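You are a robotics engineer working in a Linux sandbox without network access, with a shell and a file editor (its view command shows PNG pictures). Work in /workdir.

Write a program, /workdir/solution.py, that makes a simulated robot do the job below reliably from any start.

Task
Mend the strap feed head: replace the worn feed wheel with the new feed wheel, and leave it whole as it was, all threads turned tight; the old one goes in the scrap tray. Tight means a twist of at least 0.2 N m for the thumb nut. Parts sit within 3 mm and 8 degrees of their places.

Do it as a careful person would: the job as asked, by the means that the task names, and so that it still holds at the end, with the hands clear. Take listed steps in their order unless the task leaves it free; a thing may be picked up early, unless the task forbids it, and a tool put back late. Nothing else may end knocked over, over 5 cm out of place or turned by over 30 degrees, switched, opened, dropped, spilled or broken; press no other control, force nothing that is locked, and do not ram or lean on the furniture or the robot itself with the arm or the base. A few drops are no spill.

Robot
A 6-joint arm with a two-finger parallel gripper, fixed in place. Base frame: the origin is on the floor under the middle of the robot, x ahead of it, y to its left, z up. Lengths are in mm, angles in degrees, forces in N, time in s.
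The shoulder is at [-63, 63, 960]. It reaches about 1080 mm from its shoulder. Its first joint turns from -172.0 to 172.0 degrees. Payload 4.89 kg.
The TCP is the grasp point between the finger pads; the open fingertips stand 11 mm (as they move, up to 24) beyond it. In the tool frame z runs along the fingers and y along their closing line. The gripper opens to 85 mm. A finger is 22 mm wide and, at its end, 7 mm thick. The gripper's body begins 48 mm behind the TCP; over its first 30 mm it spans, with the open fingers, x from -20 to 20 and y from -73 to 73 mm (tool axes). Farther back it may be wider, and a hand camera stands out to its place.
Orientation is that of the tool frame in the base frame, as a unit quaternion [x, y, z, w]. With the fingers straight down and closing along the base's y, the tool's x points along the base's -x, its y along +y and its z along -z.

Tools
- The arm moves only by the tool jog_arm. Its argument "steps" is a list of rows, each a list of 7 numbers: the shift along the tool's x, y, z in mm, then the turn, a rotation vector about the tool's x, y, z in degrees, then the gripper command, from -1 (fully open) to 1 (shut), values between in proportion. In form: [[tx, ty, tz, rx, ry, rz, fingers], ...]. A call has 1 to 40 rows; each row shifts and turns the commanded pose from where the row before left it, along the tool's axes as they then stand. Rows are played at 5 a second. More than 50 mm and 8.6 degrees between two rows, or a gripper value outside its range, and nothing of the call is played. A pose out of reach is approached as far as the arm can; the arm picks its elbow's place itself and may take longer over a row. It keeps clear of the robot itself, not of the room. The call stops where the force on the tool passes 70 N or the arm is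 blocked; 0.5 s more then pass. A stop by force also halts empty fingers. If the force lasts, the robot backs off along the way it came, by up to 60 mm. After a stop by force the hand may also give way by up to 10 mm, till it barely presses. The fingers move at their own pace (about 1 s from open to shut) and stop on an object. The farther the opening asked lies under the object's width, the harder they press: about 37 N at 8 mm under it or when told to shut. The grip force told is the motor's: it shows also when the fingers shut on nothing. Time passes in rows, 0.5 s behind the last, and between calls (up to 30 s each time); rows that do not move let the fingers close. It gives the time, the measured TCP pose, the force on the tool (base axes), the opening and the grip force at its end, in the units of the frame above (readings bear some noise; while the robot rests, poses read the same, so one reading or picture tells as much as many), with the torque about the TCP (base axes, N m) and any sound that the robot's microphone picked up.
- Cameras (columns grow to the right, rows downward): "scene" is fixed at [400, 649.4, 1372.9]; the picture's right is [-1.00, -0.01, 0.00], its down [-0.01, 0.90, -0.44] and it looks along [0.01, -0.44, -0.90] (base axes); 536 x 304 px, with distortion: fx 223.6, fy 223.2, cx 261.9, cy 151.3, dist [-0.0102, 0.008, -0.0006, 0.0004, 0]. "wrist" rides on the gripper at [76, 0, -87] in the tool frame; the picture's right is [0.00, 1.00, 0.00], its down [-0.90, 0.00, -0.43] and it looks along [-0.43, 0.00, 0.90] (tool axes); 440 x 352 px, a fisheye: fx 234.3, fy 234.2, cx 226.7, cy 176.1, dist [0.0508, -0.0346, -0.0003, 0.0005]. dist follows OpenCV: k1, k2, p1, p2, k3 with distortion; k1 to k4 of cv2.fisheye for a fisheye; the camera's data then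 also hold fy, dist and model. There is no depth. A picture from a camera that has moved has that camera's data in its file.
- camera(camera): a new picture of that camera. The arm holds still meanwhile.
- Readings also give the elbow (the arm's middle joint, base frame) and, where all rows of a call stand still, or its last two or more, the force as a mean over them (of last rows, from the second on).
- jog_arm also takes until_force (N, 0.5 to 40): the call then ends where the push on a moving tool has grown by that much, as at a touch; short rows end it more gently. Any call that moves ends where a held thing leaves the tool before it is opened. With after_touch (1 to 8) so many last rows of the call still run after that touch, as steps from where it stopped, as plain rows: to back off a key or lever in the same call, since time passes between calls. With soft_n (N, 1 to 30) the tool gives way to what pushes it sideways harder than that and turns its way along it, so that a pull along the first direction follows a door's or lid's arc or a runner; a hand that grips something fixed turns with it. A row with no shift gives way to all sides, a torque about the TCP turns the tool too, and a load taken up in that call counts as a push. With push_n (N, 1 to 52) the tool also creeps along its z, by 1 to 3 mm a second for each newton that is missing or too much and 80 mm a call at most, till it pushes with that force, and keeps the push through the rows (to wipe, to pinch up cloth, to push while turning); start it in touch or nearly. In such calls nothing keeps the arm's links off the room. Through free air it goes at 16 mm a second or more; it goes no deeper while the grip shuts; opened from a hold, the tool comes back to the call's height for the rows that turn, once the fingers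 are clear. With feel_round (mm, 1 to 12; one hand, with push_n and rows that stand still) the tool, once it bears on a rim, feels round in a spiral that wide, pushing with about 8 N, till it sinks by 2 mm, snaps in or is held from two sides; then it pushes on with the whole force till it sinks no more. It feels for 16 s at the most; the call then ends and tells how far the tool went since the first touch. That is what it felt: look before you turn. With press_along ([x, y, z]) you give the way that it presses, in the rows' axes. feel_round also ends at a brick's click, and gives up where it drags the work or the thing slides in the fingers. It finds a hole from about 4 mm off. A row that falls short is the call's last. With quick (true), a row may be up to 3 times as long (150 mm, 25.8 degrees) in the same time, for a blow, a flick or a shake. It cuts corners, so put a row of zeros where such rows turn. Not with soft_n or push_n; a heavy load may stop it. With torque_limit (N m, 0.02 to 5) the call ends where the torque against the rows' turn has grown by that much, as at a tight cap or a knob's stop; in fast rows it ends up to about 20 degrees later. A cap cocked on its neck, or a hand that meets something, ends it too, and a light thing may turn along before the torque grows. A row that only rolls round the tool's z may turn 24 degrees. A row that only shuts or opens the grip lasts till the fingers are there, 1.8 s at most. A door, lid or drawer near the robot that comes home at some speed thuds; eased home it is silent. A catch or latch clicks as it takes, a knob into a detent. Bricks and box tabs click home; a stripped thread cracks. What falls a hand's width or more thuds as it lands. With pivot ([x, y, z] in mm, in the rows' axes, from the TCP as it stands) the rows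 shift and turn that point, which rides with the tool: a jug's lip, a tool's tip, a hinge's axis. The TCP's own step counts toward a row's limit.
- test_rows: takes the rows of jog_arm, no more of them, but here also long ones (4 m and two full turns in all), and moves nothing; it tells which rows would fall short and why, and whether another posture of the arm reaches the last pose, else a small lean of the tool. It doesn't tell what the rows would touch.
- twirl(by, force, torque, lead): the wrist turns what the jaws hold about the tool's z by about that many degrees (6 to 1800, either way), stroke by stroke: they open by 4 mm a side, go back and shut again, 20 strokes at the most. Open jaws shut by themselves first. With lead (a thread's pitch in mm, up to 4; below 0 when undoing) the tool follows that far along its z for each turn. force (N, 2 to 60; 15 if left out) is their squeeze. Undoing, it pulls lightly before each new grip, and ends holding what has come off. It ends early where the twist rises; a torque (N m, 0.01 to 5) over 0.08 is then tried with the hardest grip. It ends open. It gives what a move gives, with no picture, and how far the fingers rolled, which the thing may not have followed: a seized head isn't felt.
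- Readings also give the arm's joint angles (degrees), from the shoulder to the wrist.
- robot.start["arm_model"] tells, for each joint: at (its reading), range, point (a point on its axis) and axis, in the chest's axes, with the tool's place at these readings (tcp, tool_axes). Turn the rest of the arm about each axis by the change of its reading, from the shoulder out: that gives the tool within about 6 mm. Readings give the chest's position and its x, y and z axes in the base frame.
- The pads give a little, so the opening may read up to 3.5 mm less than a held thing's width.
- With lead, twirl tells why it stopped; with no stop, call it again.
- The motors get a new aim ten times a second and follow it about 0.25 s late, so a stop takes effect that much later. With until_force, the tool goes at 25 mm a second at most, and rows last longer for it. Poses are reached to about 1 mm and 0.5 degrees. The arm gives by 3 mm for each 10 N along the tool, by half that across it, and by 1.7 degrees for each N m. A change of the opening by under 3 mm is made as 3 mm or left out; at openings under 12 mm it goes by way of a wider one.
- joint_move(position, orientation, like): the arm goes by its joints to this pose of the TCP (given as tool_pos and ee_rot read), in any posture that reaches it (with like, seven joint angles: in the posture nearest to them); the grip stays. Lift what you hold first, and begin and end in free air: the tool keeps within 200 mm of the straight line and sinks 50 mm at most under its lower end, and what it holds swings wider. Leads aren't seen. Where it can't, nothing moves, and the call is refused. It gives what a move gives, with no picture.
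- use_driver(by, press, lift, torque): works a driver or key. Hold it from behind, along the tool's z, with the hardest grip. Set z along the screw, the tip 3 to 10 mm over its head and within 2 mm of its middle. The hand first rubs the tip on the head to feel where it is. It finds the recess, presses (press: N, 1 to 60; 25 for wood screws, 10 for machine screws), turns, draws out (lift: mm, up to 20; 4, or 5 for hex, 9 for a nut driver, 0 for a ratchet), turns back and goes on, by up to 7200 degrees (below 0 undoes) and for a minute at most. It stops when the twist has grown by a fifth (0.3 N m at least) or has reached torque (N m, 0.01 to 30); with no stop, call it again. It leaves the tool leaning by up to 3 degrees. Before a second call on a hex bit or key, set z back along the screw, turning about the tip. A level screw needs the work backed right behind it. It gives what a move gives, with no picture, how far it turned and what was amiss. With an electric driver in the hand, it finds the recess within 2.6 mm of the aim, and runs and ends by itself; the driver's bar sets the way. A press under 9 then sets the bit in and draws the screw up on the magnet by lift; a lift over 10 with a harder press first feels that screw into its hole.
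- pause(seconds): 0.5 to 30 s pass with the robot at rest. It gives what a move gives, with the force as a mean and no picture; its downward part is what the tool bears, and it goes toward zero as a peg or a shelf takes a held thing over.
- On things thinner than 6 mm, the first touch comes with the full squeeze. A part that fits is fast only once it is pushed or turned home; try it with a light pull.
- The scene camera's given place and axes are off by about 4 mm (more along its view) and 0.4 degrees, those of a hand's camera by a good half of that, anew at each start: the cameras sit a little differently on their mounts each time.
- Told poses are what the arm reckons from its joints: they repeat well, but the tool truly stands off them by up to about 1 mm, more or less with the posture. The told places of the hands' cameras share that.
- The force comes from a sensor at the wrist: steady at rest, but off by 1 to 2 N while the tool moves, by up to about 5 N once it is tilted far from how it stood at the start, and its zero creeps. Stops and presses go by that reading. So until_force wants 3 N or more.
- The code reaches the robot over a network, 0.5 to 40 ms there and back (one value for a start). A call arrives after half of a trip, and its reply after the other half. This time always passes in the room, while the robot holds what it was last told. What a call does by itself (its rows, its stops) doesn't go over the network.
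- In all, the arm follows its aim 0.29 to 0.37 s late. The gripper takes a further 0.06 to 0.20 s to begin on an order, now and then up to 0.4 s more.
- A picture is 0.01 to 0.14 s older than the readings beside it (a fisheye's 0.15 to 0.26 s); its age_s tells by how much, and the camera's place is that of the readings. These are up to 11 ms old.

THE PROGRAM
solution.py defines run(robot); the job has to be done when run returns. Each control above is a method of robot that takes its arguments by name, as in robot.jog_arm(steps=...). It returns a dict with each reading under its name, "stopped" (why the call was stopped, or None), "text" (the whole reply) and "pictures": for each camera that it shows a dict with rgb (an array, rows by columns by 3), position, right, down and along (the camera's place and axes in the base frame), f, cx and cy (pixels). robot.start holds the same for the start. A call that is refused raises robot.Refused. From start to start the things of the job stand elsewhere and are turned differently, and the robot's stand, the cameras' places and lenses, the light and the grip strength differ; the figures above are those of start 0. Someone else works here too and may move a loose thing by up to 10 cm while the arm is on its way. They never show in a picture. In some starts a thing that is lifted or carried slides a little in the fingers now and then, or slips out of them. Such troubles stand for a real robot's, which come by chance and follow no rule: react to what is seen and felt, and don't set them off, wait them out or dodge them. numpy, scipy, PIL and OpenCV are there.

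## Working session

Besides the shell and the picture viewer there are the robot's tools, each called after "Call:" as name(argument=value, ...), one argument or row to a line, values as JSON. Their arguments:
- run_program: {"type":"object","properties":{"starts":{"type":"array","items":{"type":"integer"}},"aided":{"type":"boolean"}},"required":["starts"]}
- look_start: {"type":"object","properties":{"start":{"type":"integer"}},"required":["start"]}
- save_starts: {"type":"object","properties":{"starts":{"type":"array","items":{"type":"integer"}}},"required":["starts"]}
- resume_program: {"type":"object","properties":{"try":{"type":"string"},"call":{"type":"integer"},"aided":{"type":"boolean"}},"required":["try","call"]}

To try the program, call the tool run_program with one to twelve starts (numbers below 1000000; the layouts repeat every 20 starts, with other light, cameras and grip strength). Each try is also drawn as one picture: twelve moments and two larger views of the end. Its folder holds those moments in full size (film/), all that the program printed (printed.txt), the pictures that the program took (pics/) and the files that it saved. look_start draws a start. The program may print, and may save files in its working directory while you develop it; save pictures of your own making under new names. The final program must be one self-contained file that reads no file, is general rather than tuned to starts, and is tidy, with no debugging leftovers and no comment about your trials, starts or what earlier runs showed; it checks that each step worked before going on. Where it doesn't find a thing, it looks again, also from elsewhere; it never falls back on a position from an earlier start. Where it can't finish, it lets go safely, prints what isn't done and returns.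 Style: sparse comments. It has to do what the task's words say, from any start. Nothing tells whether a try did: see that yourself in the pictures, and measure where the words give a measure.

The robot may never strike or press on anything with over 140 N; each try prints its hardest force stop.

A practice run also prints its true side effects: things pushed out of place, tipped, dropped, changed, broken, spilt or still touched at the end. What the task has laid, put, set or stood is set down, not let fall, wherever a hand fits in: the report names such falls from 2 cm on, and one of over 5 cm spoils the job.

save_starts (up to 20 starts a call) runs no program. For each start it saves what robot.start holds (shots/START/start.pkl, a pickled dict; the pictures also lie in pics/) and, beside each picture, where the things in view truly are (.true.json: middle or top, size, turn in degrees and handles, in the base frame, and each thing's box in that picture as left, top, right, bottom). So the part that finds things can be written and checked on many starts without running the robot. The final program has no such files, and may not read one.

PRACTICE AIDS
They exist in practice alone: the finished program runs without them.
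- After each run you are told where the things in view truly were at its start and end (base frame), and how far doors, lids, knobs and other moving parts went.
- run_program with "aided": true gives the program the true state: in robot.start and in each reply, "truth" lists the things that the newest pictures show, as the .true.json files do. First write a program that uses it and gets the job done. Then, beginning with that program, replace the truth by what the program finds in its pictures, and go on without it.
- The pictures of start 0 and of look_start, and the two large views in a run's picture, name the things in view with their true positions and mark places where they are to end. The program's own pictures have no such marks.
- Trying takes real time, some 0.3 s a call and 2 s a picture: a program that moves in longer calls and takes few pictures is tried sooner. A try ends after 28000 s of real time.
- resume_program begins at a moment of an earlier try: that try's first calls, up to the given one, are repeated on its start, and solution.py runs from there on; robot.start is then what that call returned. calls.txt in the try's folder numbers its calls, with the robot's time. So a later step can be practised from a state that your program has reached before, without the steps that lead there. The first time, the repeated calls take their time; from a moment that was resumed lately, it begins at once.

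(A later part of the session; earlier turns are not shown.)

```bash
cd /workdir; cat dev/s1_vision.py
```

```text
"""Replace the worn feed wheel of the strap feed head.

A part's pose is (x, y, z, yaw) of the middle of its underside, in mm and degrees.
The head's frame has its origin on the shaft, x towards the motor and y along the two studs.
"""
import contextlib
import itertools
import math
from dataclasses import dataclass

import cv2
import numpy as np
from scipy.optimize import least_squares
from scipy.spatial.transform import Rotation

TABLE = 740.0
TRAVEL = 880.0
SURVEY = 1080.0

WHEEL_SEAT = TABLE + 23.0
CAP_SEAT = TABLE + 43.0
GUARD_SEAT = TABLE + 64.0
NUT_SEAT = TABLE + 69.0
TRAY_FLOOR = 4.0
STUD_Y = 82.0
HANDLE_X = -14.0
THREAD_PITCH = 1.0
TIGHTENING, LEAST_TIGHTENING = 0.4, 0.25  # N m; a weak grip may slip before the first
TOP, BOTTOM = 1, -1


class Trouble(Exception):
    """A step cannot be finished."""


class Cramped(Trouble):
    """The fingers cannot get round a part."""


class Lost(Exception):
    """A part is not in the fingers, or not on the seat, where it should be."""


def wrap(angle, period=360.0):
    return (angle + period / 2) % period - period / 2


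def turned(xy, yaw):
    c, s = math.cos(math.radians(yaw)), math.sin(math.radians(yaw))
    return np.asarray(xy, float) @ np.array([[c, s], [-s, c]])


def distance(a, b):
    return math.hypot(a[0] - b[0], a[1] - b[1])


def box_distance(points, pose, half):
    """Distance in the plane from a box's edge, negative inside."""
    beyond = abs(turned(points[..., :2] - pose[:2], -pose[3])) - np.array(half)
    return np.linalg.norm(np.maximum(beyond, 0), axis=-1) + np.minimum(beyond.max(axis=-1), 0)


# ---------------------------------------------------------------- shapes

def edges(points, normals, z, weight, face, marking):
    """Rows of (point, direction of the edge, normals of the two faces that meet in it, weight)."""
    flat = (0, 0, face)
    return np.array([[x, y, z, -ny, nx, 0, *(flat if marking else (nx, ny, 0)), *flat, weight / len(points)]
                     for (x, y), (nx, ny) in zip(points, normals)])


def circle(radius, z, weight, face=TOP, marking=False, at=(0.0, 0.0), count=36):
    angles = np.linspace(0, 2 * np.pi, count, endpoint=False)
    normals = np.c_[np.cos(angles), np.sin(angles)]
    return edges(at + radius * normals, normals, z, weight, face, marking)


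def polygon(corners, z, weight, face=TOP, count=7):
    sides = np.roll(corners, -1, axis=0) - corners
    points = corners[:, None] + np.linspace(0.18, 0.82, count)[:, None] * sides[:, None]
    normals = turned(sides, -90) / np.linalg.norm(sides, axis=1, keepdims=True)
    return edges(points.reshape(-1, 2), normals.repeat(count, axis=0), z, weight, face, False)


def shifted(outline, offset):
    return np.c_[outline[:, :3] + offset, outline[:, 3:]]


def rectangle(half_x, half_y):
    return np.array([[1, 1], [-1, 1], [-1, -1], [1, -1]]) * (half_x, half_y)


@dataclass(frozen=True, eq=False)
class Kind:
    half: tuple          # half length and width of the footprint
    height: float
    symmetry: float      # turn after which it looks the same, 0 if round
    hues: tuple
    patch: tuple         # coloured area: half length, half width, radius left out in the middle
    outline: np.ndarray
    width: float = 0.0   # between the pads
    grip: float = 0.0    # height of the TCP over its underside when held
    waist: float = 0.0   # height of the middle of the gripped sides
    tilts: tuple = (0,)  # at which it can come to rest
    shiny: bool = False

    @property
    def yaw_span(self):
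        """How far to search round a rough yaw: a blob gives it only for the oblong parts."""
        return 10 if self.symmetry == 180 else self.symmetry / 2

    def lying(self, tilt):
        """The outline with the top tilted towards x and the waist over the origin, and the waist's height."""
        if not tilt:
            return self.outline, self.waist
        vectors = shifted(self.outline, (0, 0, -self.waist))[:, :12].reshape(-1, 3)
        vectors = Rotation.from_rotvec([0, math.radians(tilt), 0]).apply(vectors).reshape(-1, 12)
        height = -vectors[:, 2].min()
        return shifted(np.c_[vectors, self.outline[:, 12]], (0, 0, height)), height


HEXAGON = np.array([turned((7.2, 0), 60 * k) for k in range(6)])
CAP_BORE = circle(4.0, 0, 0.4, BOTTOM, True, count=24)

NUT = Kind((13, 13), 15.3, 0, (26, 62), (12, 12, 4), width=26, grip=28.5, waist=10.4,
           tilts=(0, 44, 90, 180), shiny=True,
           outline=np.vstack([circle(12.6, 15.3, 0.45), circle(3.3, 15.3, 0.4, TOP, True, count=24),
                              circle(12.6, 5.5, 0.45, BOTTOM), circle(7.3, 0, 0.25, BOTTOM, True, count=24),
                              circle(3.3, 0, 0.4, BOTTOM, True, count=24)]))
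CAP = Kind((13, 13), 16.5, 0, (-20, 12), (12, 12, 0), width=26, grip=26.0, waist=8.0, tilts=(0, 90, 180),
           outline=np.vstack([circle(12.6, 16, 0.7), circle(12.8, 0, 0.7, BOTTOM), CAP_BORE]))
WHEEL = Kind((28, 28), 20, 60, (11, 36), (27, 27, 20), width=56, grip=24.0, waist=10.0,
             outline=np.vstack([circle(27.7, 20, 0.25), circle(18, 20.4, 0.3), polygon(HEXAGON, 20.4, 0.4, count=5),
                                circle(27.7, 0, 0.1, BOTTOM)]))
GUARD = Kind((54, 100), 25, 180, (42, 72), (8, 27, 0), width=18, grip=32.0, waist=15.0,
             outline=np.vstack([polygon(rectangle(9, 28), 23.5, 0.6), polygon(rectangle(9, 28), 5, 0.3, BOTTOM),
                                polygon(rectangle(54, 100), 5, 0.25),
                                *(circle(4.0, 5, 0.15, at=(-HANDLE_X, y), count=18) for y in (STUD_Y, -STUD_Y))]))
TRAY = Kind((75, 60), 35, 180, (-20, 12), (70, 55, 30),
            outline=np.vstack([polygon(rectangle(75, 60), 34, 0.8), polygon(rectangle(73, 58), 0, 0.4, BOTTOM)]))

# The closed head as seen from above: the guard with a thumb nut over each hole.
HEAD_OUTLINE = np.vstack([GUARD.outline] + [shifted(NUT.outline, (-HANDLE_X, y, NUT_SEAT - GUARD_SEAT))
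                                            for y in (STUD_Y, -STUD_Y)])


# ---------------------------------------------------------------- vision

class View:
    """A picture with its camera's position and axes (right, down, along)."""

    def __init__(self, picture, position=None, axes=None):
        self.picture = picture
        self.rgb = cv2.GaussianBlur(np.float32(picture['rgb']) / 255, (0, 0), 0.6)
        self.position = np.array(picture['position'] if position is None else position, float)
        self.axes = np.array([picture[k] for k in ('right', 'down', 'along')] if axes is None else axes, float)

    def corrected(self, error):
        """The view with the camera shifted (mm) and turned (degrees) along its own axes."""
        turn = Rotation.from_rotvec(np.radians(error[3:])).as_matrix()
        return View(self.picture, self.position + error[:3] @ self.axes, turn @ self.axes)

    def relative_to(self, origin, rotation):
        matrix = rotation.as_matrix()
        return View(self.picture, (self.position - origin) @ matrix, self.axes @ matrix)

    def pixels(self, points):
        x, y, z = np.moveaxis((points - self.position) @ self.axes.T, -1, 0)
        k = self.picture['dist']
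        radius = np.hypot(x, y) + 1e-9
        if self.picture['model'] == 'fisheye':
            t = np.arctan2(radius, z)
            scale = t * np.polyval([k[3], k[2], k[1], k[0], 1], t * t) / radius
        else:
            t = np.minimum(radius / np.maximum(z, 1e-6), 2.0)
            scale = t * np.polyval([k[4], k[1], k[0], 1], t * t) / radius
        return (np.float32(self.picture['f'] * scale * x + self.picture['cx']),
                np.float32(self.picture['fy'] * scale * y + self.picture['cy']))

    def colours(self, points):
        """Colours at a 2-D array of points, and which of these lie in the picture."""
        u, v = self.pixels(points)
        inside = (u >= 0) & (v >= 0) & (u <= self.rgb.shape[1] - 1) & (v <= self.rgb.shape[0] - 1)
        return np.vstack([cv2.remap(self.rgb, u[k:k + 30000], v[k:k + 30000], cv2.INTER_LINEAR)
                          for k in range(0, len(u), 30000)]), inside

    def sees_top(self, point, pose, half, top):
        """Whether the ray to the point meets the top of a box."""
        ray = point - self.position
        return box_distance(self.position + ray * (top - self.position[2]) / ray[2], pose, half) < 2

    def pixel_size(self, point):
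        return float(np.linalg.norm(self.position - point[:3]) / self.picture['f'])


def level_grid(centre, half, step, z):
    ticks = np.arange(-half, half + step / 2, step)
    x, y = np.meshgrid(centre[0] + ticks, centre[1] + ticks)
    return np.dstack([x, y, np.full_like(x, z)])


def tinted(rgb, kind):
    hue, saturation, value = cv2.split(cv2.cvtColor(rgb, cv2.COLOR_RGB2HSV))
    return (wrap(hue) > kind.hues[0]) & (wrap(hue) < kind.hues[1]) & (saturation > 0.22) & (value > 0.1)


def coloured(rgb, kind):
    """Which pixels have the kind's colour or, on a shiny kind, may be its glare."""
    red, green, blue = np.moveaxis(rgb, -1, 0)
    pale = (np.maximum(red, green) > 0.8) & (red >= 0.97 * blue) & (green >= 0.85 * red)
    return tinted(rgb, kind) | (kind.shiny & (pale | (rgb.min(axis=-1) > 0.8)))


def patch_filter(kind, yaw, step):
    """Positive over the kind's coloured area and negative in a band around it."""
    half_x, half_y, hole = kind.patch
    reach = step * math.ceil((math.hypot(half_x, half_y) + 16) / step)
    x, y = np.moveaxis(turned(level_grid((0, 0), reach, step, 0)[..., :2], -yaw), -1, 0)
    radius = np.hypot(x, y)
    beyond = radius - half_x if half_x == half_y else np.maximum(abs(x) - half_x, abs(y) - half_y)
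    area, band = (beyond <= 0) & (radius >= hole), (beyond > 7) & (beyond < 15)
    return np.float32(area / area.sum() - band / band.sum())


def blobs(views, kind, centre, half, z, least=0.5, colour_test=coloured):
    """Rough poses with scores, best first, of things of the kind's colour and size standing at height z."""
    step = max(2.0, min(kind.patch[:2]) / 10, half / 300)
    grid = level_grid(centre, half, step, z + 0.75 * kind.height)
    seen = [view.colours(grid) for view in views]
    mask = np.float32(np.mean([colour_test(rgb, kind) & inside for rgb, inside in seen], axis=0))
    yaws = np.arange(0, 180, 12.0) if kind.symmetry == 180 else np.zeros(1)
    maps = np.array([cv2.filter2D(mask, -1, patch_filter(kind, yaw, step), borderType=cv2.BORDER_CONSTANT)
                     for yaw in yaws])
    score, found = maps.max(axis=0), []
    while score.max() > least and len(found) < 8:
        row, column = np.unravel_index(score.argmax(), score.shape)
        pose = np.array([*grid[row, column, :2], z, yaws[maps[:, row, column].argmax()]])
        found.append((pose, float(score[row, column])))
        score[np.linalg.norm(grid[..., :2] - pose[:2], axis=-1) < 1.6 * min(kind.patch[:2]) + step] = 0
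    return found


def contrast(view, outline, poses):
    """How much more than a plain surface the picture shows the outline's edges, for each of the poses."""
    turns = Rotation.from_rotvec(np.radians(poses[:, 3:]) * (0, 0, 1)).as_matrix().transpose(0, 2, 1)
    points, along, side, face = (outline[:, k:k + 3] @ turns for k in (0, 3, 6, 9))
    points = points + poses[:, None, :3]
    rays = view.position - points
    visible = ((rays * side).sum(axis=-1) > 0) | ((rays * face).sum(axis=-1) > 0)
    across = np.cross(along, rays)
    across *= 1.2 * view.pixel_size(poses[0]) / np.linalg.norm(across, axis=-1, keepdims=True)
    (outer, outer_seen), (inner, inner_seen) = view.colours(points + across), view.colours(points - across)
    steps = np.sqrt(np.linalg.norm(outer - inner, axis=-1)) - 0.2
    return (steps * (visible & outer_seen & inner_seen)) @ outline[:, 12]


def fit(views, outline, pose, span):
    """The pose within +-span that fits the pictures best, and its score."""
    best, span = np.array(pose, float), np.array(span, float)
    pixel = min(view.pixel_size(best) for view in views)
    lever = np.hypot(outline[:, 0], outline[:, 1]).max()
    step = 1.6 * pixel * np.array([1, 1, 1.5, min(8.0, math.degrees(1 / lever) * 3)])
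    for _ in range(4):
        ticks = [np.linspace(-s, s, 2 * min(12, math.ceil(s / d)) + 1) for s, d in zip(span, step)]
        poses = best + np.stack(np.meshgrid(*ticks), axis=-1).reshape(-1, 4)
        scores = np.mean([contrast(view, outline, poses) for view in views], axis=0)
        best = poses[scores.argmax()]
        span = np.array([t[1] - t[0] if len(t) > 1 else 0.0 for t in ticks])
        step = np.maximum(span / 2, 1e-6)
    return best, float(scores.max())


def placed(points, pose):
    return np.c_[turned(points[:, :2], pose[3]), points[:, 2]] + pose[:3]


def overlap(view, kind, outline, pose):
    """Intersection over union of the outline's silhouette and the pixels round it that have the kind's colour."""
    hull = cv2.convexHull(np.int32(np.round(16 * np.column_stack(view.pixels(placed(outline, pose))))))
    silhouette = cv2.fillConvexPoly(np.zeros(view.rgb.shape[:2], np.uint8), hull, 1, shift=4)
    near = cv2.dilate(silhouette, np.ones((21, 21), np.uint8))
    colour = near & cv2.morphologyEx(np.uint8(coloured(view.rgb, kind)), cv2.MORPH_CLOSE, np.ones((5, 5), np.uint8))
    return (silhouette & colour).sum() / max((silhouette | colour).sum(), 1)


def bore_darkness(view, outline, pose):
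    """How much darker than the face round it the cap's bore shows; 0 if that face is turned away."""
    rim = placed(outline[-len(CAP_BORE):], pose)
    middle = rim.mean(axis=0)
    ray = view.position - middle
    if ray @ placed(outline[-1:, 9:12], pose * (0, 0, 0, 1))[0] < 0.25 * np.linalg.norm(ray):
        return 0.0
    bore, face = view.colours(middle + np.multiply.outer((0.5, 2.0), rim - middle))[0].mean(axis=(1, 2)) + 0.01
    return min(math.log(face / bore), 0.5)


def fit_kind(views, kind, rough, slack, depth, tilts, last_yaw):
    """(pose, tilt, score) that fits best. The guard's two ends look much alike, so its last yaw counts too."""
    results = []
    for tilt in tilts:
        outline, askew = kind.lying(tilt)[0], 0 < tilt < 180
        span = (slack, slack, depth, 30 if askew else kind.yaw_span)
        for turn in range(0, 360, 60 if askew else 180 if kind is GUARD else 360):
            pose, score = fit(views, outline, rough + (0, 0, 0, turn), span)
            if len(tilts) > 1:
                score += np.mean([overlap(view, kind, outline, pose) for view in views]) - 0.75 - 0.06 * (tilt == 180)
                if kind is CAP:
                    score += 0.5 * np.mean([bore_darkness(view, outline, pose) for view in views])
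            results.append((pose, tilt, score - 0.02 * (kind is GUARD and abs(wrap(pose[3] - last_yaw)) > 90)))
    return max(results, key=lambda result: result[2])


def share(view, kind, points, colour_test=coloured):
    """How many of the points show the kind's colour."""
    rgb, inside = view.colours(points[None])
    return float((colour_test(rgb, kind) & inside).mean())


def find_head(view, centre):
    """Pose of the guard on the closed head, or None."""
    fits = [fit([view], HEAD_OUTLINE, pose + (0, 0, 0, flip), (8, 10, 0, 9))
            for pose, _ in blobs([view], GUARD, centre, 450, GUARD_SEAT, 0.4)[:4] for flip in (0, 180)]
    nut_tops = [circle(8, NUT_SEAT + NUT.height - GUARD_SEAT, 1, at=(-HANDLE_X, y)) for y in (STUD_Y, -STUD_Y)]
    for pose, _ in sorted(fits, key=lambda result: -result[1]):
        tops = [placed(top, pose) for top in nut_tops]
        if (all(share(view, NUT, top) > 0.6 for top in tops)
                and any(share(view, NUT, top, tinted) > 0.7 for top in tops)):
            return pose
    return None


def calibrate(sightings, guard):
    """Error of the wrist camera's mount and the guard's pose, from views of the two nuts."""
    def misses(values):
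        turn = Rotation.from_rotvec(np.radians(values[3:6])).as_matrix()
        rows = [values[:3] / 2.5, values[3:6] / 0.25]
        for view, side, nut in sightings:
            top = nut[:3] + (0, 0, NUT.height)
            ray = view.axes @ (top - view.position) @ turn @ view.axes
            origin = view.position + values[:3] @ view.axes
            seen = origin + ray * (top[2] - origin[2]) / ray[2]
            expected = values[6:8] + turned((-HANDLE_X, side * STUD_Y), values[8])
            rows.append((seen[:2] - expected) / (0.6 * view.pixel_size(top)))
        return np.concatenate(rows)

    result = least_squares(misses, [0, 0, 0, 0, 0, 0, guard[0], guard[1], guard[3]], loss='soft_l1')
    result = least_squares(misses, result.x, loss='cauchy')
    pose = np.array([*result.x[6:8], GUARD_SEAT, result.x[8]])
    return result.x[:6], pose, float(np.median(abs(result.fun[6:])))
```

```bash
cd /workdir; sed -n 1,420p dev/s3_job.py
```

```text
# ---------------------------------------------------------------- the job

# Boxes (x, y, half x, half y, top over the table) in the head's frame.
HEAD_BASE = (-15, 0, 66, 134, 10)
STRAP_GUIDES = [(-28, 70, 8, 42, 42), (-28, -70, 8, 42, 42)]
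HEAD_BOXES = [HEAD_BASE, *STRAP_GUIDES,
              (-15, 0, 58, 112, 22),                                 # plate
              (-47, 0, 16, 16, 46), (0, 0, 7, 7, 54),                # pinch roller, shaft
              (56, -40, 12, 27, 55), (108, -40, 45, 21, 55),         # gearbox, motor
              (0, STUD_Y, 7, 7, 86), (0, -STUD_Y, 7, 7, 86)]         # studs

# The space behind the head in which the leaflet may stand, leaning back.
LEAFLET_BOXES = [(320 + top / 2, 0, 150, 310, top) for top in (30, 100, 270)]

# How far the hand may lean over the table with its camera on the low side, and on the high side.
CAMERA_LOW, CAMERA_HIGH = 33.0, 47.0


@dataclass(eq=False)
class Part:
    name: str
    kind: Kind
    pose: np.ndarray = None
    mounted: bool = False
    tilt: float = 0.0    # towards its yaw
    upset: bool = False  # it may lie any way up

    def covers(self, point):
        return bool(box_distance(point, self.pose, self.kind.half) < 0)


@dataclass
class Grip:
    """A grip on a part's waist by a hand that leans, and then tips the part away from the camera by turn."""
    part: Part
    yaw: float
    lean: float = 0.0
    turn: float = 0.0
    aside: float = 0.0  # of the waist from the middle of the pads

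    def taking(self):
        return self.tool(self.part.pose, self.yaw, 0)

    def leaving(self, pose, yaw):
        return self.tool(pose, yaw, self.turn)

    def tool(self, pose, yaw, turn):
        """(TCP, yaw, tilt); the part is taken no deeper than leaves the fingertips clear of the table."""
        kind, angle, tilt = self.part.kind, math.radians(self.lean), leaning(self.lean - turn, yaw)
        depth = min(6, (kind.lying(self.part.tilt)[1] - 1.5 - (11 + self.aside) * math.sin(angle)) / math.cos(angle))
        waist = (self.aside, 0, depth - np.interp(kind.width, (26, 56), (23.8, 19.8)))
        return pose[:3] + (0, 0, kind.lying(self.part.tilt - turn)[1]) - hand_frame(yaw, tilt).apply(waist), yaw, tilt


def hand_points(gap):
    """Points on the fingers, the body, the wrist and the camera in the hand's frame."""
    sizes = [(11, gap / 2 - 4, -22), (11, gap / 2 + 7, -22), (12, gap / 2 + 16, 8),
             (20, 73, 40), (40, 40, 100), (60, 60, 240)]
    return np.array([(half_x * x, half_y * y, z) for half_x, half_y, z in sizes for x in (-1, 0, 1) for y in (-1, 1)]
                    + [(x, y, 60) for x in (-50, -75, -105) for y in (-25, 25)], float)


class Job:
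    def __init__(self, robot):
        self.arm = Arm(robot)
        self.nuts = [Part('thumb nut', NUT, mounted=True), Part('thumb nut', NUT, mounted=True)]
        self.guard = Part('guard', GUARD, mounted=True)
        self.cap = Part('shaft cap', CAP, mounted=True)
        self.worn = Part('worn feed wheel', WHEEL, mounted=True)
        self.wheel = Part('new feed wheel', WHEEL)
        self.tray = Part('scrap tray', TRAY)
        self.parts = [*self.nuts, self.guard, self.cap, self.worn, self.wheel, self.tray]
        self.head = None
        self.held, self.hold = None, None
        self.guard_spot = None
        self.table, self.table_colour = None, None

    def on_head(self, x, y, z):
        return np.array([*(self.head[:2] + turned((x, y), self.head[3])), z, self.head[3]])

    def stud(self, index):
        return self.on_head(0, (STUD_Y, -STUD_Y)[index], NUT_SEAT)

    def seat(self, kind):
        if kind is GUARD:
            return self.on_head(HANDLE_X, 0, GUARD_SEAT)
        return self.on_head(0, 0, CAP_SEAT if kind is CAP else WHEEL_SEAT)

    # ------------------------------------------------------------ finding things

    @staticmethod
    def within_reach(xy, z):
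        heading, radius = bearing(xy)
        return np.array(xy[:2]) + turned((np.clip(radius, 320, 780 if z > TRAVEL else 900) - radius, 0), heading)

    def view_from(self, xy, z, yaw=None, gap=OPEN):
        """A picture from over a point, with the hand's camera on the robot's side unless a yaw is given."""
        self.arm.rise(min(z, TRAVEL))
        self.arm.move([*self.within_reach(xy, z), z], bearing(xy)[0] if yaw is None else yaw,
                      gap=None if self.held else gap)
        return self.arm.look()

    def find_the_head(self):
        hints = [(pose, score) for picture in self.arm.robot.start['pictures'].values()
                 for pose, score in blobs([View(picture)], GUARD, (0, 0), 1000, GUARD_SEAT, 0.4)
                 if abs(bearing(pose)[0]) < 100 and 400 < bearing(pose)[1] < 900]
        hints = sorted(hints, key=lambda hint: -sum(score for pose, score in hints if distance(pose, hint[0]) < 60))
        sweep = [turned((680, 0), angle) for angle in sorted(
            range(-90, 91, 30), key=lambda angle: abs(angle - bearing(self.arm.position)[0]))]
        visited = []
        self.arm.rise(SURVEY)
        for place in [pose[:2] for pose, _ in hints] + sweep:
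            if any(distance(place, other) < 150 for other in visited):
                continue
            visited.append(place)
            heading, radius = bearing(place)
            self.arm.swing(heading)
            self.arm.move([*(place + turned((min(radius, 740) - radius, 0), heading)), SURVEY], heading, gap=OPEN)
            pose = find_head(self.arm.look(), place)
            if pose is not None and self.head_shows(pose, SURVEY, 15):
                return self.set_head(pose)
        raise Trouble('the feed head was not found')

    def head_shows(self, guard, z, tolerance):
        """Whether the closed head is seen with its guard at this pose, from in front or else from a side."""
        for offset in ((-125, 0), (-100, 120), (-100, -120)):
            pose = find_head(self.view_from(guard[:2] + turned(offset, guard[3]), z, guard[3]), guard)
            if pose is not None and distance(pose, guard) < tolerance and abs(wrap(pose[3] - guard[3])) < 8:
                return True
        return False

    def set_head(self, guard):
        self.guard.pose = guard
        self.head = np.array([*(guard[:2] + turned((-HANDLE_X, 0), guard[3])), TABLE, wrap(guard[3])])
        self.cap.pose, self.worn.pose = self.seat(CAP), self.seat(WHEEL)
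        for index, nut in enumerate(self.nuts):
            nut.pose = self.stud(index)

    def survey(self):
        """Maps the free table in front of the head and finds the new wheel and the tray."""
        view = self.view_from(self.on_head(-140, 0, 0), SURVEY, self.head[3])
        grid = level_grid((0, 0), 420, 4, TABLE)
        front = (abs(grid[..., 0] + 170) < 80) & (abs(grid[..., 1]) < 250)
        within = (grid[..., 0] > -330) & (grid[..., 0] < 40)
        grid[..., :2] = self.head[:2] + turned(grid[..., :2], self.head[3])
        rgb, inside = view.colours(grid)
        self.table_colour = np.median(rgb[front & inside], axis=0)
        clear = np.uint8(self.bare(cv2.GaussianBlur(rgb, (0, 0), 1)) & inside & within)
        self.table = grid, 4 * cv2.distanceTransform(np.pad(clear, 1), cv2.DIST_L2, 5)[1:-1, 1:-1]
        for part in (self.tray, self.wheel):
            part.pose = self.head
            self.find(part, view, 520)
        self.guard_spot = self.free_spot(self.guard)

    def bare(self, rgb):
        red, green, blue = np.moveaxis(np.log((rgb + 0.02) / (self.table_colour + 0.02)), -1, 0)
        return np.sqrt((red - green) ** 2 + (blue - green) ** 2 + (green / 4) ** 2) < 0.28

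    def measure_head(self):
        """Views of the nuts from several sides give both the head's pose and the camera's mounting error."""
        stations = [(0, 900, 0), (STUD_Y, 850, -90), (STUD_Y, 850, 90), (0, 900, 90),
                    (-STUD_Y, 850, 90), (-STUD_Y, 850, -90), (0, 900, -90)]
        self.arm.move(self.on_head(-20, 0, 960)[:3], self.head[3], gap=OPEN)
        views = []
        for y, z, yaw in stations:
            self.arm.move(self.on_head(0, y, z)[:3], self.head[3] + yaw)
            views.append(self.arm.look())
        for span in (9, 2.5):
            sightings = []
            for view in views:
                for index, side in enumerate((1, -1)):
                    column, row = view.pixels(self.stud(index)[:3] + (0, 0, NUT.height))
                    if 25 < column < 415 and 25 < row < 225:
                        pose, _ = fit([view], NUT.outline, self.stud(index), (span, span, 0, 0))
                        sightings.append((view, side, pose))
            error, guard, miss = calibrate(sightings, self.guard.pose)
            self.arm.camera_error += error
            views = [view.corrected(error) for view in views]
            self.set_head(guard)
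        if miss > 2:
            raise Trouble('the thumb nuts could not be measured')

    def colour_test(self, part):
        return self.faded if part is self.worn else coloured

    def faded(self, rgb, _):
        """The worn tyre has little colour left: it is warmer than table, steel and paper, but not red."""
        red, green, blue = np.moveaxis(rgb, -1, 0)
        return ~self.bare(rgb) & (red > 1.07 * np.maximum(green, blue)) & (red < 1.6 * green)

    def resembles(self, part, kind):
        """Whether things of that kind can pass the part's colour test."""
        if part is self.worn or part.kind.shiny:
            return kind is not TRAY
        return min(kind.hues[1], part.kind.hues[1]) - max(kind.hues[0], part.kind.hues[0]) > 2

    def candidates(self, view, part, reach, z, least):
        """Rough poses with scores, best first, of what might be the part."""
        kind = part.kind
        others = [other for other in self.parts if other not in (part, self.held) and other.pose is not None]
        lookalikes = [self.box(*guide) for guide in STRAP_GUIDES if self.resembles(part, GUARD)] + [
            (other.pose, other.kind.patch[:2], other.pose[2] + 0.75 * other.kind.height) for other in others
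            if self.resembles(part, other.kind) and not (self.guard.mounted and distance(other.pose, self.head) < 5)]
        grounds = [self.box(*HEAD_BASE)[:2]] + [(other.pose, other.kind.half) for other in others]
        found = []
        for pose, match in blobs([view], kind, part.pose, reach, z, least, self.colour_test(part)):
            rgb, inside = view.colours(circle(math.hypot(*kind.half) + 12, 0, 1)[None, :, :3] + pose[:3])
            grounded = (self.bare(rgb) & inside).mean() > 0.3 or any(box_distance(pose, *box) < 40 for box in grounds)
            known = any(view.sees_top(pose[:3] + (0, 0, kind.height), *box) for box in lookalikes)
            if grounded and not known and self.approachable(pose):
                found.append((pose, match - distance(pose, part.pose) / 2000))
        return sorted(found, key=lambda entry: -entry[1])

    def approachable(self, pose):
        return 260 < bearing(pose)[1] < 1050 and box_distance(pose, *self.box(*LEAFLET_BOXES[0])[:2]) > 5

    def spot(self, view, part, reach):
        """The pose of the upright part in this picture, or None."""
        found = []
        for rough, match in self.candidates(view, part, reach, part.pose[2], 0.5):
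            pose, _, score = fit_kind([view], part.kind, rough, 5 + 3 * view.pixel_size(rough), 0, [0], part.pose[3])
            if score > 0.08:
                found.append((pose, (score + 0.2) * match))
        return max(found, key=lambda entry: entry[1])[0] if found else None

    def lookouts(self, part):
        """Pictures from higher up, and from farther and farther from where the part was."""
        ring = [self.on_head(x, y, 0) for x, y in ((-120, 0), (0, 280), (0, -280), (-200, 280), (-200, -280), (90, 0))]
        ring.sort(key=lambda place: distance(place, part.pose))
        for place, z in [(part.pose, 920), (part.pose, 1000)] + [(place, SURVEY) for place in ring]:
            yield self.view_from(place, z)

    def find(self, part, view, reach):
        """Finds an upright part in this picture or, failing that, from elsewhere."""
        for view in itertools.chain([view], self.lookouts(part)):
            pose = self.spot(view, part, reach)
            if pose is not None:
                part.pose = pose
                return
            reach = 520
        raise Trouble('the %s was not found' % part.name)

    def examine(self, part, rough):
        """Looks at a spot from three sides for the part, however it lies and on whatever; true if it is there."""
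        arm, kind = self.arm, part.kind
        for _ in range(2):
            heading, top = bearing(rough)[0], self.highest_near(part, rough)
            z = max(top + kind.height + 20, TABLE + 60)
            arm.rise()
            arm.move([*self.within_reach(rough, z), TRAVEL], heading - 110, gap=self.grasp_gap(kind) + 8)
            if arm.lower(z, 8, 5, None):
                return False
            views = [self.view_from(rough, z, heading + turn, None) for turn in (-110, 0, 110)]
            found = [blob for level in np.arange(TABLE, top + 3, 4)
                     for blob in blobs(views, kind, rough, 60, level, 0.2, self.colour_test(part))]
            if not found:
                return False
            last, rough = rough, max(found, key=lambda blob: blob[1] - distance(blob[0], rough) / 200)[0]
            if not self.approachable(rough):
                return False
            if distance(rough, last) < 20:
                break
        floor = max([TABLE] + [other.pose[2] + 4.5 for other in (self.tray, self.guard)
                               if other is not part and other.covers(rough)])
        raised = rough[2] > floor + 6
        rough[2] = rough[2] if raised else floor
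        pose, tilt, score = fit_kind(views, kind, rough, 7, 6 * raised, kind.tilts, part.pose[3])
        twins = [other for other in self.parts if other.kind is kind and other is not part]
        if score < (0.1 if kind is GUARD else 0.15) or any(distance(pose, twin.pose) < 12 for twin in twins):
            return False
        part.pose, part.tilt, part.upset = pose, tilt, False
        return True

    def locate(self, part):
        """Finds a loose part, and how it lies unless it still stands where it was left."""
        if not part.upset:
            yaw = self.grasp_yaw(part, []) if part.kind is GUARD else None
            pose = self.spot(self.view_from(part.pose, TRAVEL, yaw, part.kind.width + 28), part, 40)
            if pose is not None:
                part.pose = pose
                return
        refuted = []
        for view in self.lookouts(part):
            if not refuted and distance(part.pose, self.tray.pose) < 180:
                pose = self.spot(view, self.tray, 60)
                self.tray.pose = self.tray.pose if pose is None else pose
            for rough, _ in self.candidates(view, part, 520, TABLE, 0.25)[:2]:
                if sum(distance(rough, other) < 30 for other in refuted) < 2:
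                    if self.examine(part, rough):
                        return
                    refuted.append(rough)
        raise Trouble('the %s was not found' % part.name)

    # ------------------------------------------------------------ room on the table

    def box(self, x, y, half_x, half_y, top):
        return self.on_head(x, y, 0), (half_x, half_y), TABLE + top

    def obstacles(self, part):
        """(pose, half size, top) of everything but the part."""
        boxes = [self.box(*box) for box in HEAD_BOXES]
        for other in self.parts:
            if other is not part and other.pose is not None:
                top = other.pose[2] + other.kind.height
                boxes += ([(other.pose, GUARD.half, top - 20), (other.pose, GUARD.patch[:2], top)]
                          if other.kind is GUARD else [(other.pose, other.kind.half, top)])
        return boxes

    def highest_near(self, part, point):
        return max([TABLE] + [top for pose, half, top in self.obstacles(part) if box_distance(point, pose, half) < 80])

    def room(self, part, tool, yaw, tilt=UPRIGHT):
        """Distance, up to 20 mm, of the opened hand from everything but the part and what it lies on."""
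        points = tool + hand_frame(yaw, tilt).apply(hand_points(self.grasp_gap(part.kind)))
        room = 20.0
        for pose, half, top in self.obstacles(part) + [self.box(*box) for box in LEAFLET_BOXES]:
            if top > tool[2] - part.kind.grip + 3:
                gaps = box_distance(points[points[:, 2] < top + 4], pose, half)
                room = (-gaps - 3 if pose is self.tray.pose and self.tray.covers(tool) else gaps).min(initial=room)
        return room

    def free_spot(self, part):
        """A pose on the bare table, near the part, with room for the fingers around it."""
        grid, room = self.table
        boxes = [(pose, half) for pose, half, _ in self.obstacles(part)]
        if part is not self.guard and self.guard.mounted:
            boxes.append((self.guard_spot, GUARD.half))
        for pose, half in boxes:
            room = np.minimum(room, box_distance(grid, pose, half))
        radius = np.hypot(grid[..., 0], grid[..., 1])
        room = np.float32(np.where((radius > 380) & (radius < 880), room, 0))
        choices = []
        for turn in (0, 30, -30, 60, -60, 90) if part.kind is GUARD else (0,):
            if part.kind is GUARD:
                cells = level_grid((0, 0), 120, 4, 0)
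                margin = cv2.erode(room, np.uint8(box_distance(cells, (0, 0, 0, turn), GUARD.half) <= 0))
            else:
                margin = room - part.kind.half[0] - 14
            cost = (np.linalg.norm(grid[..., :2] - part.pose[:2], axis=-1) + abs(turn) + np.maximum(radius - 780, 0)
                    - 6 * np.minimum(margin, 32) + 1e4 * (margin < 8))
            best = np.unravel_index(cost.argmin(), cost.shape)
            choices.append((cost[best], np.array([*grid[best], self.head[3] + turn])))
        cost, pose = min(choices, key=lambda choice: choice[0])
        if cost > 5e3:
            raise Trouble('there is no room for the %s' % part.name)
        return pose

    def grasp_yaw(self, part, tried):
        """The tool's yaw that suits the part, leaves the hand most room and has not failed before."""
        kind, pose = part.kind, part.pose
        heading = bearing(pose)[0]
        if kind is GUARD:
            yaws = pose[3] + np.array([-90.0, 90.0])
        elif part is self.wheel:
            yaws = pose[3] + np.arange(0, 360, 60.0)
        else:
            yaws = heading + np.arange(0, 360, 15.0)

        def cost(yaw):
            off = abs(wrap(yaw - heading))
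            return (off / 20 + 100 * (off > 165) - self.room(part, pose[:3] + (0, 0, kind.grip), yaw)
                    + 15 * sum(abs(wrap(yaw - other, 180)) < 25 for other in tried))
        return min(yaws, key=cost)

    @staticmethod
    def grasp_gap(kind):
        return kind.width + 20

    # ------------------------------------------------------------ taking and putting down

    def shut_on(self, part, narrowest=None):
        """Closes the fingers; true if the part's width is between them."""
        arm, width = self.arm, part.kind.width
        arm.set_gap(width - 14 if part.kind is WHEEL else 0)
        if not (narrowest or width) - 5 < arm.gap < width + 2.5:
            arm.set_gap(self.grasp_gap(part.kind))
            return False
        self.held, arm.held_width = part, narrowest or width
        self.hold = np.array([0, 0, -part.kind.grip, part.pose[3] - arm.attitude()[0]])
        return True

    def let_go(self, room=16):
        part, self.held, self.arm.held_width = self.held, None, None
        self.arm.set_gap(part.kind.width + room)

    def held_pose(self):
        yaw = self.arm.attitude(self.arm.rotation)[0]
        return np.array([*(self.arm.position[:2] + turned(self.hold[:2], yaw)),
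                         self.arm.position[2] + self.hold[2], yaw + self.hold[3]])

    def look_at_held(self):
        """Measures where the part sits between the fingers; returns how far that has changed."""
        kind, before = self.held.kind, self.hold
        view = self.arm.look().relative_to(self.arm.position, self.arm.rotation * DOWN.inv())
        self.hold, _ = fit([view], kind.outline, before * (1, 0, 1, 1), (12, 2.5, 0, kind.yaw_span))
        return abs(self.hold[0] - before[0])

    def tool_pose(self, pose, yaw):
        """TCP position that brings the held part to the pose, at the given yaw of the tool."""
        return np.array([*(pose[:2] - turned(self.hold[:2], yaw)), pose[2] - self.hold[2]])

    def carry_over(self, pose, yaw):
        self.arm.rise()
        self.arm.move([*self.tool_pose(pose, yaw)[:2], TRAVEL], yaw)

    def draw_up(self, height, force, tilt=UPRIGHT):
        if self.arm.feel(self.arm.aim + (0, 0, height), force, 3, tilt=tilt):
            part = self.held
            self.let_go()
            raise Trouble('the %s does not come free' % part.name)

    def pick_up(self, part):
        """Takes a loose part so that it sits upright between the fingers."""
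        tried = []
        for _ in range(10):
            self.locate(part)
            if self.back_on_seat(part):
                return self.lift_off(part)
```

```bash
cd /workdir; sed -n 421,802p dev/s3_job.py; cat dev/ed.py; cat dev/inj.py
```

```text
            yaw, tool = self.grasp_yaw(part, tried), part.pose[:3] + (0, 0, part.kind.grip)
            awkward = part.tilt or lean_needed(tool + (0, 0, 35)) or self.room(part, tool, yaw) < 3
            if awkward and part.kind is not GUARD:
                grip = self.relay_grip(part, tried)
                tried = [] if self.relay(part, grip) else tried + [grip.yaw]
            elif self.grip_upright(part, yaw):
                return self.draw_up(15, 35)
            else:
                tried.append(yaw)
                part.upset = len(tried) > 1
        raise Trouble('the %s could not be picked up' % part.name)

    def back_on_seat(self, part):
        """Whether a part that slipped has fallen onto the shaft or the studs; if so, centres its pose on them."""
        seat, guard = self.seat(part.kind), part.kind is GUARD
        askew = part.tilt or (guard and abs(wrap(part.pose[3] - seat[3])) > 5)
        if part.kind is NUT or askew or distance(part.pose, seat) > (9 if guard else 3) or part.pose[2] < seat[2] - 9:
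            return False
        if guard and part.pose[2] > seat[2] + 8:
            return False
        part.pose = np.array([*seat[:2], seat[2] if guard else max(seat[2], part.pose[2]), seat[3]])
        return True

    def reach_down(self, part, tool, yaw, tilt=UPRIGHT, above=0):
        """Brings the open hand down to the TCP position, feeling its way near things; false if it lands on one."""
        arm, z = self.arm, max(self.highest_near(part, tool) + 35, tool[2] + above)
        arm.move([*tool[:2], max(arm.aim[2], z)], yaw, tilt, self.grasp_gap(part.kind))
        arm.move([*tool[:2], z], yaw, tilt, exact=True)
        return z <= tool[2] or not arm.lower(tool[2], 6, 4, tilt)

    def grip_upright(self, part, yaw):
        arm, kind = self.arm, part.kind
        above = np.array([0, 0, kind.grip + 38])
        if not self.reach_down(part, part.pose[:3] + above, yaw, None):
            return False
        arm.jog([STILL])
        pose = self.spot(arm.look(), part, 40)
        if pose is None or distance(pose, part.pose) > 5:
            return False
        change = wrap(pose[3] - part.pose[3], kind.symmetry) if kind.symmetry else 0.0
        if abs(change) > 10:
            return False
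        part.pose = np.array([*pose[:3], part.pose[3] + change])
        arm.move(pose[:3] + above - (0, 0, 6), yaw + change, exact=True)
        if arm.lower(pose[2] + kind.grip, 6, 4) or not self.shut_on(part):
            return False
        if self.look_at_held() > 3:
            self.let_go()
            return False
        return True

    def relay_grip(self, part, tried):
        """The grip that turns the part up farthest with room for the hand, or else one that only moves it."""
        heading, radius = bearing(part.pose)
        needed = lean_needed(part.pose[:3] + (0, 0, 60))
        if needed:
            return Grip(part, heading, needed)
        yaws = heading + np.arange(-160, 161, 5.0)
        grips = [Grip(part, yaw, aside=aside) for yaw in yaws for aside in (-7, 0, 7)]
        if part.tilt:
            most = np.clip(part.tilt - CAMERA_HIGH, 0, CAMERA_LOW)
            for yaw, lean in itertools.product(yaws if part.tilt == 180 else [part.pose[3] + 180], (most, 0)):
                if not lean or radius < 740 or abs(wrap(yaw - heading)) < 100:
                    low = lean and part.kind.lying(part.tilt)[1] < 10
                    grips.append(Grip(part, yaw, lean, min(part.tilt, CAMERA_HIGH + lean), -6 if low else 0))
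        rooms = [self.room(part, *grip.taking()) for grip in grips]
        if max(rooms) < (0 if self.tray.covers(part.pose) else -6):
            raise Cramped('there is no room for the fingers round the %s' % part.name)
        worths = [min(room, 5) + room / 50 + grip.turn / 25 - abs(wrap(grip.yaw - heading)) / 200
                  - 2.5 * sum(abs(wrap(grip.yaw - other)) < 8 for other in tried) for grip, room in zip(grips, rooms)]
        return grips[int(np.argmax(worths))]

    def relay(self, part, grip):
        """Takes a part that lies awkwardly and sets it on a free spot; false if it could not be taken."""
        arm, was_tilted, part.upset = self.arm, bool(part.tilt), True
        tool, yaw, tilt = grip.taking()
        arm.rise()
        arm.move([*tool[:2], TRAVEL], yaw, tilt if grip.turn else None, self.grasp_gap(part.kind))
        if not (self.reach_down(part, tool, yaw, tilt, 36) and self.shut_on(part, was_tilted and part.kind.height)):
            return False
        self.draw_up(15, 35, tilt)
        arm.rise()
        spot = self.free_spot(part)
        tool, yaw, tilt = max((grip.leaving(spot, bearing(spot)[0] + side) for side in (90, -90)),
                              key=lambda choice: self.room(part, *choice))
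        arm.move([*tool[:2], TRAVEL], yaw, tilt)
        arm.move(tool + (0, 0, 24), yaw, tilt)
        arm.lower(tool[2] - 8, 4, 1.5, tilt)
        part.pose, part.upset = np.array([*spot[:3], part.pose[3] + yaw - grip.yaw]), was_tilted
        self.let_go()
        arm.rise()
        return True

    def hover(self, pose, yaw):
        self.carry_over(pose, yaw)
        self.arm.move(self.tool_pose(pose, yaw) + (0, 0, 44), yaw)

    def set_down(self, ground):
        """Lowers the held part to the ground under it and lets go; false, still holding, if something is in the way."""
        arm, part = self.arm, self.held
        if arm.lower(ground + 6 - self.hold[2], 6, 4) and self.held_pose()[2] > ground + 22:
            return False
        arm.lower(ground - 8 - self.hold[2], 4, 1.2)
        x, y, z, yaw = self.held_pose()
        part.pose = np.array([x, y, ground, yaw])
        part.upset |= abs(z - ground) > 3.5
        self.let_go()
        arm.rise()
        return True

    def park(self):
        part = self.held
        for _ in range(4):
            spot = self.free_spot(part)
            self.hover(spot, spot[3] - self.hold[3] if part.kind is GUARD else bearing(spot)[0])
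            if self.set_down(TABLE):
                return True
            grid, room = self.table
            self.table = grid, np.minimum(room, np.linalg.norm(grid[..., :2] - spot[:2], axis=-1) - 30)
        raise Trouble('the %s could not be put down' % part.name)

    def with_part(self, part, put):
        """Takes a part and puts it in its place; takes it afresh if it slides, slips out or does not go in."""
        for attempt in range(8):
            try:
                if not part.mounted:
                    self.pick_up(part)
                elif part.kind is NUT:
                    self.unscrew(part)
                else:
                    self.lift_off(part)
                if put():
                    return
                part.upset = attempt > 0
                if self.held:
                    self.park()
            except Lost:
                print('The %s has got away; looking for it.' % part.name)
                part.mounted, part.upset = False, True
                if self.held:
                    part.pose = np.array([*self.held_pose()[:2], TABLE, self.held_pose()[3]])
                    self.let_go(20)
        raise Trouble('the %s could not be put in its place' % part.name)

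    # ------------------------------------------------------------ taking apart

    def grip_mounted(self, part, yaw, gap):
        arm = self.arm
        target = part.pose[:3] + (0, 0, part.kind.grip)
        arm.rise()
        arm.move([*target[:2], TRAVEL], yaw, gap=gap)
        arm.move(target + (0, 0, 24), yaw, exact=True)
        if arm.lower(target[2], 8, 4) or not self.shut_on(part):
            raise Lost()

    def comes_away(self):
        """Pulls lightly: a nut that is on its thread pulls back."""
        self.arm.jog([(0, 0, -3.5, 0, 0, 0), STILL, STILL])
        return self.arm.force[2] > -4.0

    def regrip_nut(self, nut, z, spin):
        """Opens, rolls the wrist round to the given joint angle and closes on the nut again."""
        self.let_go(9)
        self.arm.move([*nut.pose[:2], z + NUT.grip], bearing(nut.pose)[0] - spin)
        if not self.shut_on(nut):
            raise Lost()

    def unscrew(self, nut):
        arm, z = self.arm, NUT_SEAT
        self.grip_mounted(nut, bearing(nut.pose)[0] - 165, NUT.width + 14)
        arm.jog(rolls(-15, most=3))
        for _ in range(14):
            angle = -165 - arm.spin
            arm.jog(rolls(angle, angle / 360 * THREAD_PITCH))
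            z -= angle / 360 * THREAD_PITCH
            if self.comes_away() and not arm.feel(arm.aim + (0, 0, 12), 7, 3):
                nut.mounted = False
                return
            self.regrip_nut(nut, min(z, NUT_SEAT + 7), 165)
        raise Trouble('a thumb nut did not come off')

    def lift_off(self, part):
        """Grips the guard, the cap or a wheel on the head and draws it straight up."""
        yaw, heading = self.head[3], bearing(self.head)[0]
        if part.kind is GUARD:
            self.grip_mounted(part, heading + wrap(yaw + 90 - heading, 180), 42)
        else:
            self.grip_mounted(part, yaw, part.kind.width + 15)
            self.arm.move([*self.arm.position[:2], self.arm.aim[2]])
        self.draw_up(40, 35 if part.kind is CAP else 22)
        part.mounted = False

    def find_tray(self):
        """From beyond it, since the hand hides what lies under it."""
        beyond = self.tray.pose[:2] + turned((75, 0), bearing(self.tray.pose)[0])
        self.find(self.tray, self.view_from(beyond, TRAVEL + 50), 200)

    def scrap(self):
        """Sets the held wheel down in the tray."""
        for _ in range(5):
            floor, heading = self.tray.pose + (0, 0, TRAY_FLOOR, 0), bearing(self.tray.pose)[0]
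            self.hover(floor, heading + wrap(floor[3] + 90 - heading, 180))
            if self.in_tray(self.arm.look(), floor) and self.set_down(floor[2]):
                return self.in_tray(self.arm.look(), self.worn.pose)
            self.find_tray()
        return False

    @staticmethod
    def in_tray(view, pose):
        """Whether the tray's colour shows round a wheel at this place, on the side that the hand leaves free."""
        ring = circle(42, 4, 1)[:, :3] + pose[:3]
        facing = (ring[:, :2] - pose[:2]) @ (view.position[:2] - pose[:2]) > 0
        return share(view, TRAY, ring[facing]) > 0.6

    def scrap_worn_wheel(self):
        self.find_tray()
        try:
            self.with_part(self.worn, self.scrap)
        except Cramped:
            if not self.tray.covers(self.worn.pose):
                raise
            print('The worn feed wheel fell into a corner of the tray and stays there.')

    # ------------------------------------------------------------ putting together

    def line_up(self, seat, above, yaw=None):
        """Brings the held part over its seat; false if it has slid in the fingers."""
        def tool_yaw():
            wanted = seat[3] - self.hold[3] if yaw is None else yaw
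            return seat[3] + wrap(wanted - seat[3], WHEEL.symmetry) if self.held.kind is WHEEL else wanted

        self.carry_over(seat, tool_yaw())
        self.arm.move(self.tool_pose(seat, tool_yaw()) + (0, 0, above + 14), tool_yaw())
        if self.look_at_held() > 1.5:
            return False
        self.arm.move(self.tool_pose(seat, tool_yaw()) + (0, 0, above), tool_yaw(), exact=True)
        return True

    def sinks_to(self, z, force=5):
        """Lowers the held part until it touches; true if its underside got down to z."""
        self.arm.lower(z - 6 - self.hold[2], force, 1.5)
        return self.held_pose()[2] < z

    def feel_in(self, z):
        self.arm.jog([STILL] * 2, push_n=8, feel_round=4)
        return self.held_pose()[2] < z or self.sinks_to(z)

    def fit_wheel(self):
        arm, seat = self.arm, self.seat(WHEEL)
        for _ in range(2):
            if not self.line_up(seat, 38):
                break
            yaw = arm.attitude()[0]
            if not self.sinks_to(WHEEL_SEAT + 2, 8) and self.held_pose()[2] > CAP_SEAT + 3:
                self.feel_in(CAP_SEAT + 3)
            for turn in (4, -4, 11, -11):
                if WHEEL_SEAT + 2 < self.held_pose()[2] < CAP_SEAT + 3:
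                    arm.jog(rolls(arm.attitude()[0] - yaw - turn, most=1), push_n=8, torque_limit=0.1)
                    self.sinks_to(WHEEL_SEAT + 2, 12)
            if self.held_pose()[2] < WHEEL_SEAT + 2:
                return self.leave_mounted(seat, 12)
        return False

    def fit_cap(self):
        arm, seat = self.arm, self.seat(CAP)
        for _ in range(2):
            if not self.line_up(seat, 18, self.head[3]):
                break
            if self.sinks_to(CAP_SEAT + 4.5, 4) or self.feel_in(CAP_SEAT + 4.5):
                arm.lower(arm.aim[2] - 12, 20, 0.8)
                if 'snap' in arm.reading['text'] or self.held_pose()[2] < CAP_SEAT + 1:
                    return self.leave_mounted(seat, 16)
        return False

    def fit_guard(self):
        seat = self.seat(GUARD)
        for _ in range(2):
            if not self.line_up(seat, 26):
                break
            if self.sinks_to(GUARD_SEAT + 3) or self.feel_in(GUARD_SEAT + 3):
                return self.leave_mounted(seat, 18)
        return False

    def leave_mounted(self, seat, room):
        self.held.pose, self.held.mounted = seat, True
        self.let_go(room)
        self.arm.rise()
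        return True

    def start_thread(self):
        """Sets the held nut on the stud under it and turns it until it resists a pull."""
        arm = self.arm
        if not (self.sinks_to(NUT_SEAT + 9.5, 4) or self.feel_in(NUT_SEAT + 9.5)):
            return False
        pivot = [-float(self.hold[0]), float(self.hold[1]), 0.0]
        for _ in range(2):
            if self.held_pose()[2] < NUT_SEAT + 4.3:
                break
            arm.jog([(0, 0, (3 - arm.force[2]) * GIVE[2], 0, 0, 0)])
            arm.jog(rolls(160, 160 / 360 * THREAD_PITCH, most=8), pivot=pivot, torque_limit=0.15)
            arm.jog([(0, 0, -max(arm.force[2], 0) * GIVE[2], 0, 0, 0)])
            if not self.comes_away():
                return True
            self.sinks_to(NUT_SEAT + 9.5, 4)
        return False

    def fit_nut(self, index):
        nut, seat = self.held, self.stud(index)
        for _ in range(2):
            if not self.line_up(seat, 20, bearing(seat)[0] + 165):
                break
            if self.start_thread():
                nut.pose, nut.mounted = seat, True
                return self.screw_tight(nut)
        return False

    def screw_tight(self, nut):
        """Runs the nut down in long strokes and tightens it until the twist has twice risen to the torque."""
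        arm, z, torque = self.arm, NUT_SEAT + 6, TIGHTENING
        for _ in range(14):
            self.regrip_nut(nut, max(z, NUT_SEAT), -165)
            seated = arm.jog(rolls(330, 330 / 360 * THREAD_PITCH), torque_limit=0.12)
            z -= (arm.spin + 165) / 360 * THREAD_PITCH
            if seated:
                self.regrip_nut(nut, max(z, NUT_SEAT), 0)
                if arm.twirl(120, torque) and arm.twirl(60, torque):
                    return self.leave_mounted(nut.pose, 12)
                torque = max(torque - 0.05, LEAST_TIGHTENING)
        raise Trouble('a thumb nut did not get tight')

    def inspect(self):
        if not self.head_shows(self.guard.pose, 1000, 6):
            raise Trouble('the head does not look closed')

    # ------------------------------------------------------------ the whole

    def steps(self):
        """The names and the actions of the steps, in the order of the leaflet."""
        def take(part, put, *where):
            return lambda: self.with_part(part, lambda: put(*where))

        return [('find the feed head', self.find_the_head),
                ('find the new wheel and the tray', self.survey),
                ('measure the head', self.measure_head),
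                ('undo the first thumb nut', take(self.nuts[0], self.park)),
                ('undo the second thumb nut', take(self.nuts[1], self.park)),
                ('take the guard off', take(self.guard, self.park)),
                ('pull the shaft cap off', take(self.cap, self.park)),
                ('put the worn wheel in the tray', self.scrap_worn_wheel),
                ('fit the new wheel', take(self.wheel, self.fit_wheel)),
                ('press the shaft cap on', take(self.cap, self.fit_cap)),
                ('put the guard on', take(self.guard, self.fit_guard)),
                ('screw the first thumb nut tight', take(self.nuts[0], self.fit_nut, 0)),
                ('screw the second thumb nut tight', take(self.nuts[1], self.fit_nut, 1)),
                ('check the closed head', self.inspect)]

    def withdraw(self):
        """Puts down whatever is held and takes the hand away."""
        failures = (Trouble, Lost, self.arm.robot.Refused)
        if self.held and not self.held.mounted:
            with contextlib.suppress(*failures):
                self.park()
        if self.held:
            with contextlib.suppress(*failures):
                self.arm.lower(TABLE, 4, 3, self.arm.attitude()[1])
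            self.let_go()
        with contextlib.suppress(*failures):
            self.arm.rise(960)


def run(robot):
    job = Job(robot)
    steps = job.steps()
    for index, (name, step) in enumerate(steps):
        try:
            step()
        except (Trouble, robot.Refused) as trouble:
            print('Stopped: %s. Not done: %s.' % (trouble, '; '.join(name for name, _ in steps[index:])))
            break
    else:
        print('The feed wheel is replaced and the head is closed.')
    job.withdraw()
def sub(s,old,new):
    assert s.count(old)==1,(s.count(old),old)
    return s.replace(old,new)
def between(s,a,b,new):
    i=s.index(a); j=s.index(b,i)
    return s[:i]+new+s[j:]

_carry=Job.carry_over
def _carry2(self,pose,yaw):
    st=_state
    if 'rng' not in st: st['rng']=np.random.default_rng(int(self.arm.robot.start['pictures']['wrist']['rgb'].sum())+_SEED); st['done']=set()
    key=(id(self.held),self.wheel.mounted); R=st['rng']
    if key not in st['done']:
        st['done'].add(key)
        if R.random()<_P.get(self.held.name[:4],0):
            arm=self.arm; f=R.uniform(*_F); low=arm.aim[2]
            a,b=arm.aim[:2].copy(),self.tool_pose(pose,yaw)[:2]; back=distance(a,self.head)>distance(b,self.head)
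            if back: a,b=b,a; low=self.tool_pose(pose,yaw)[2]+35
            xy=a+max(f,0)*(b-a); y=yaw if back or self.held.kind is GUARD else bearing(xy)[0]
            if f>0: arm.rise(); arm.move([*xy,TRAVEL],y,leaning(R.uniform(-6,6),y))
            elif back: _carry(self,pose,yaw); arm.move([*xy,R.uniform(low,TRAVEL)])
            else: arm.rise(R.uniform(low,TRAVEL))
            _L('INJECT',self.held.name,'%.2f'%f,np.r_[turned(xy-self.head[:2],-self.head[3]),arm.aim[2]])
            w=arm.held_width; arm.held_width=None; arm.set_gap(w+6); arm.held_width=w; arm.set_gap(0)
    _carry(self,pose,yaw)
Job.carry_over=_carry2
```

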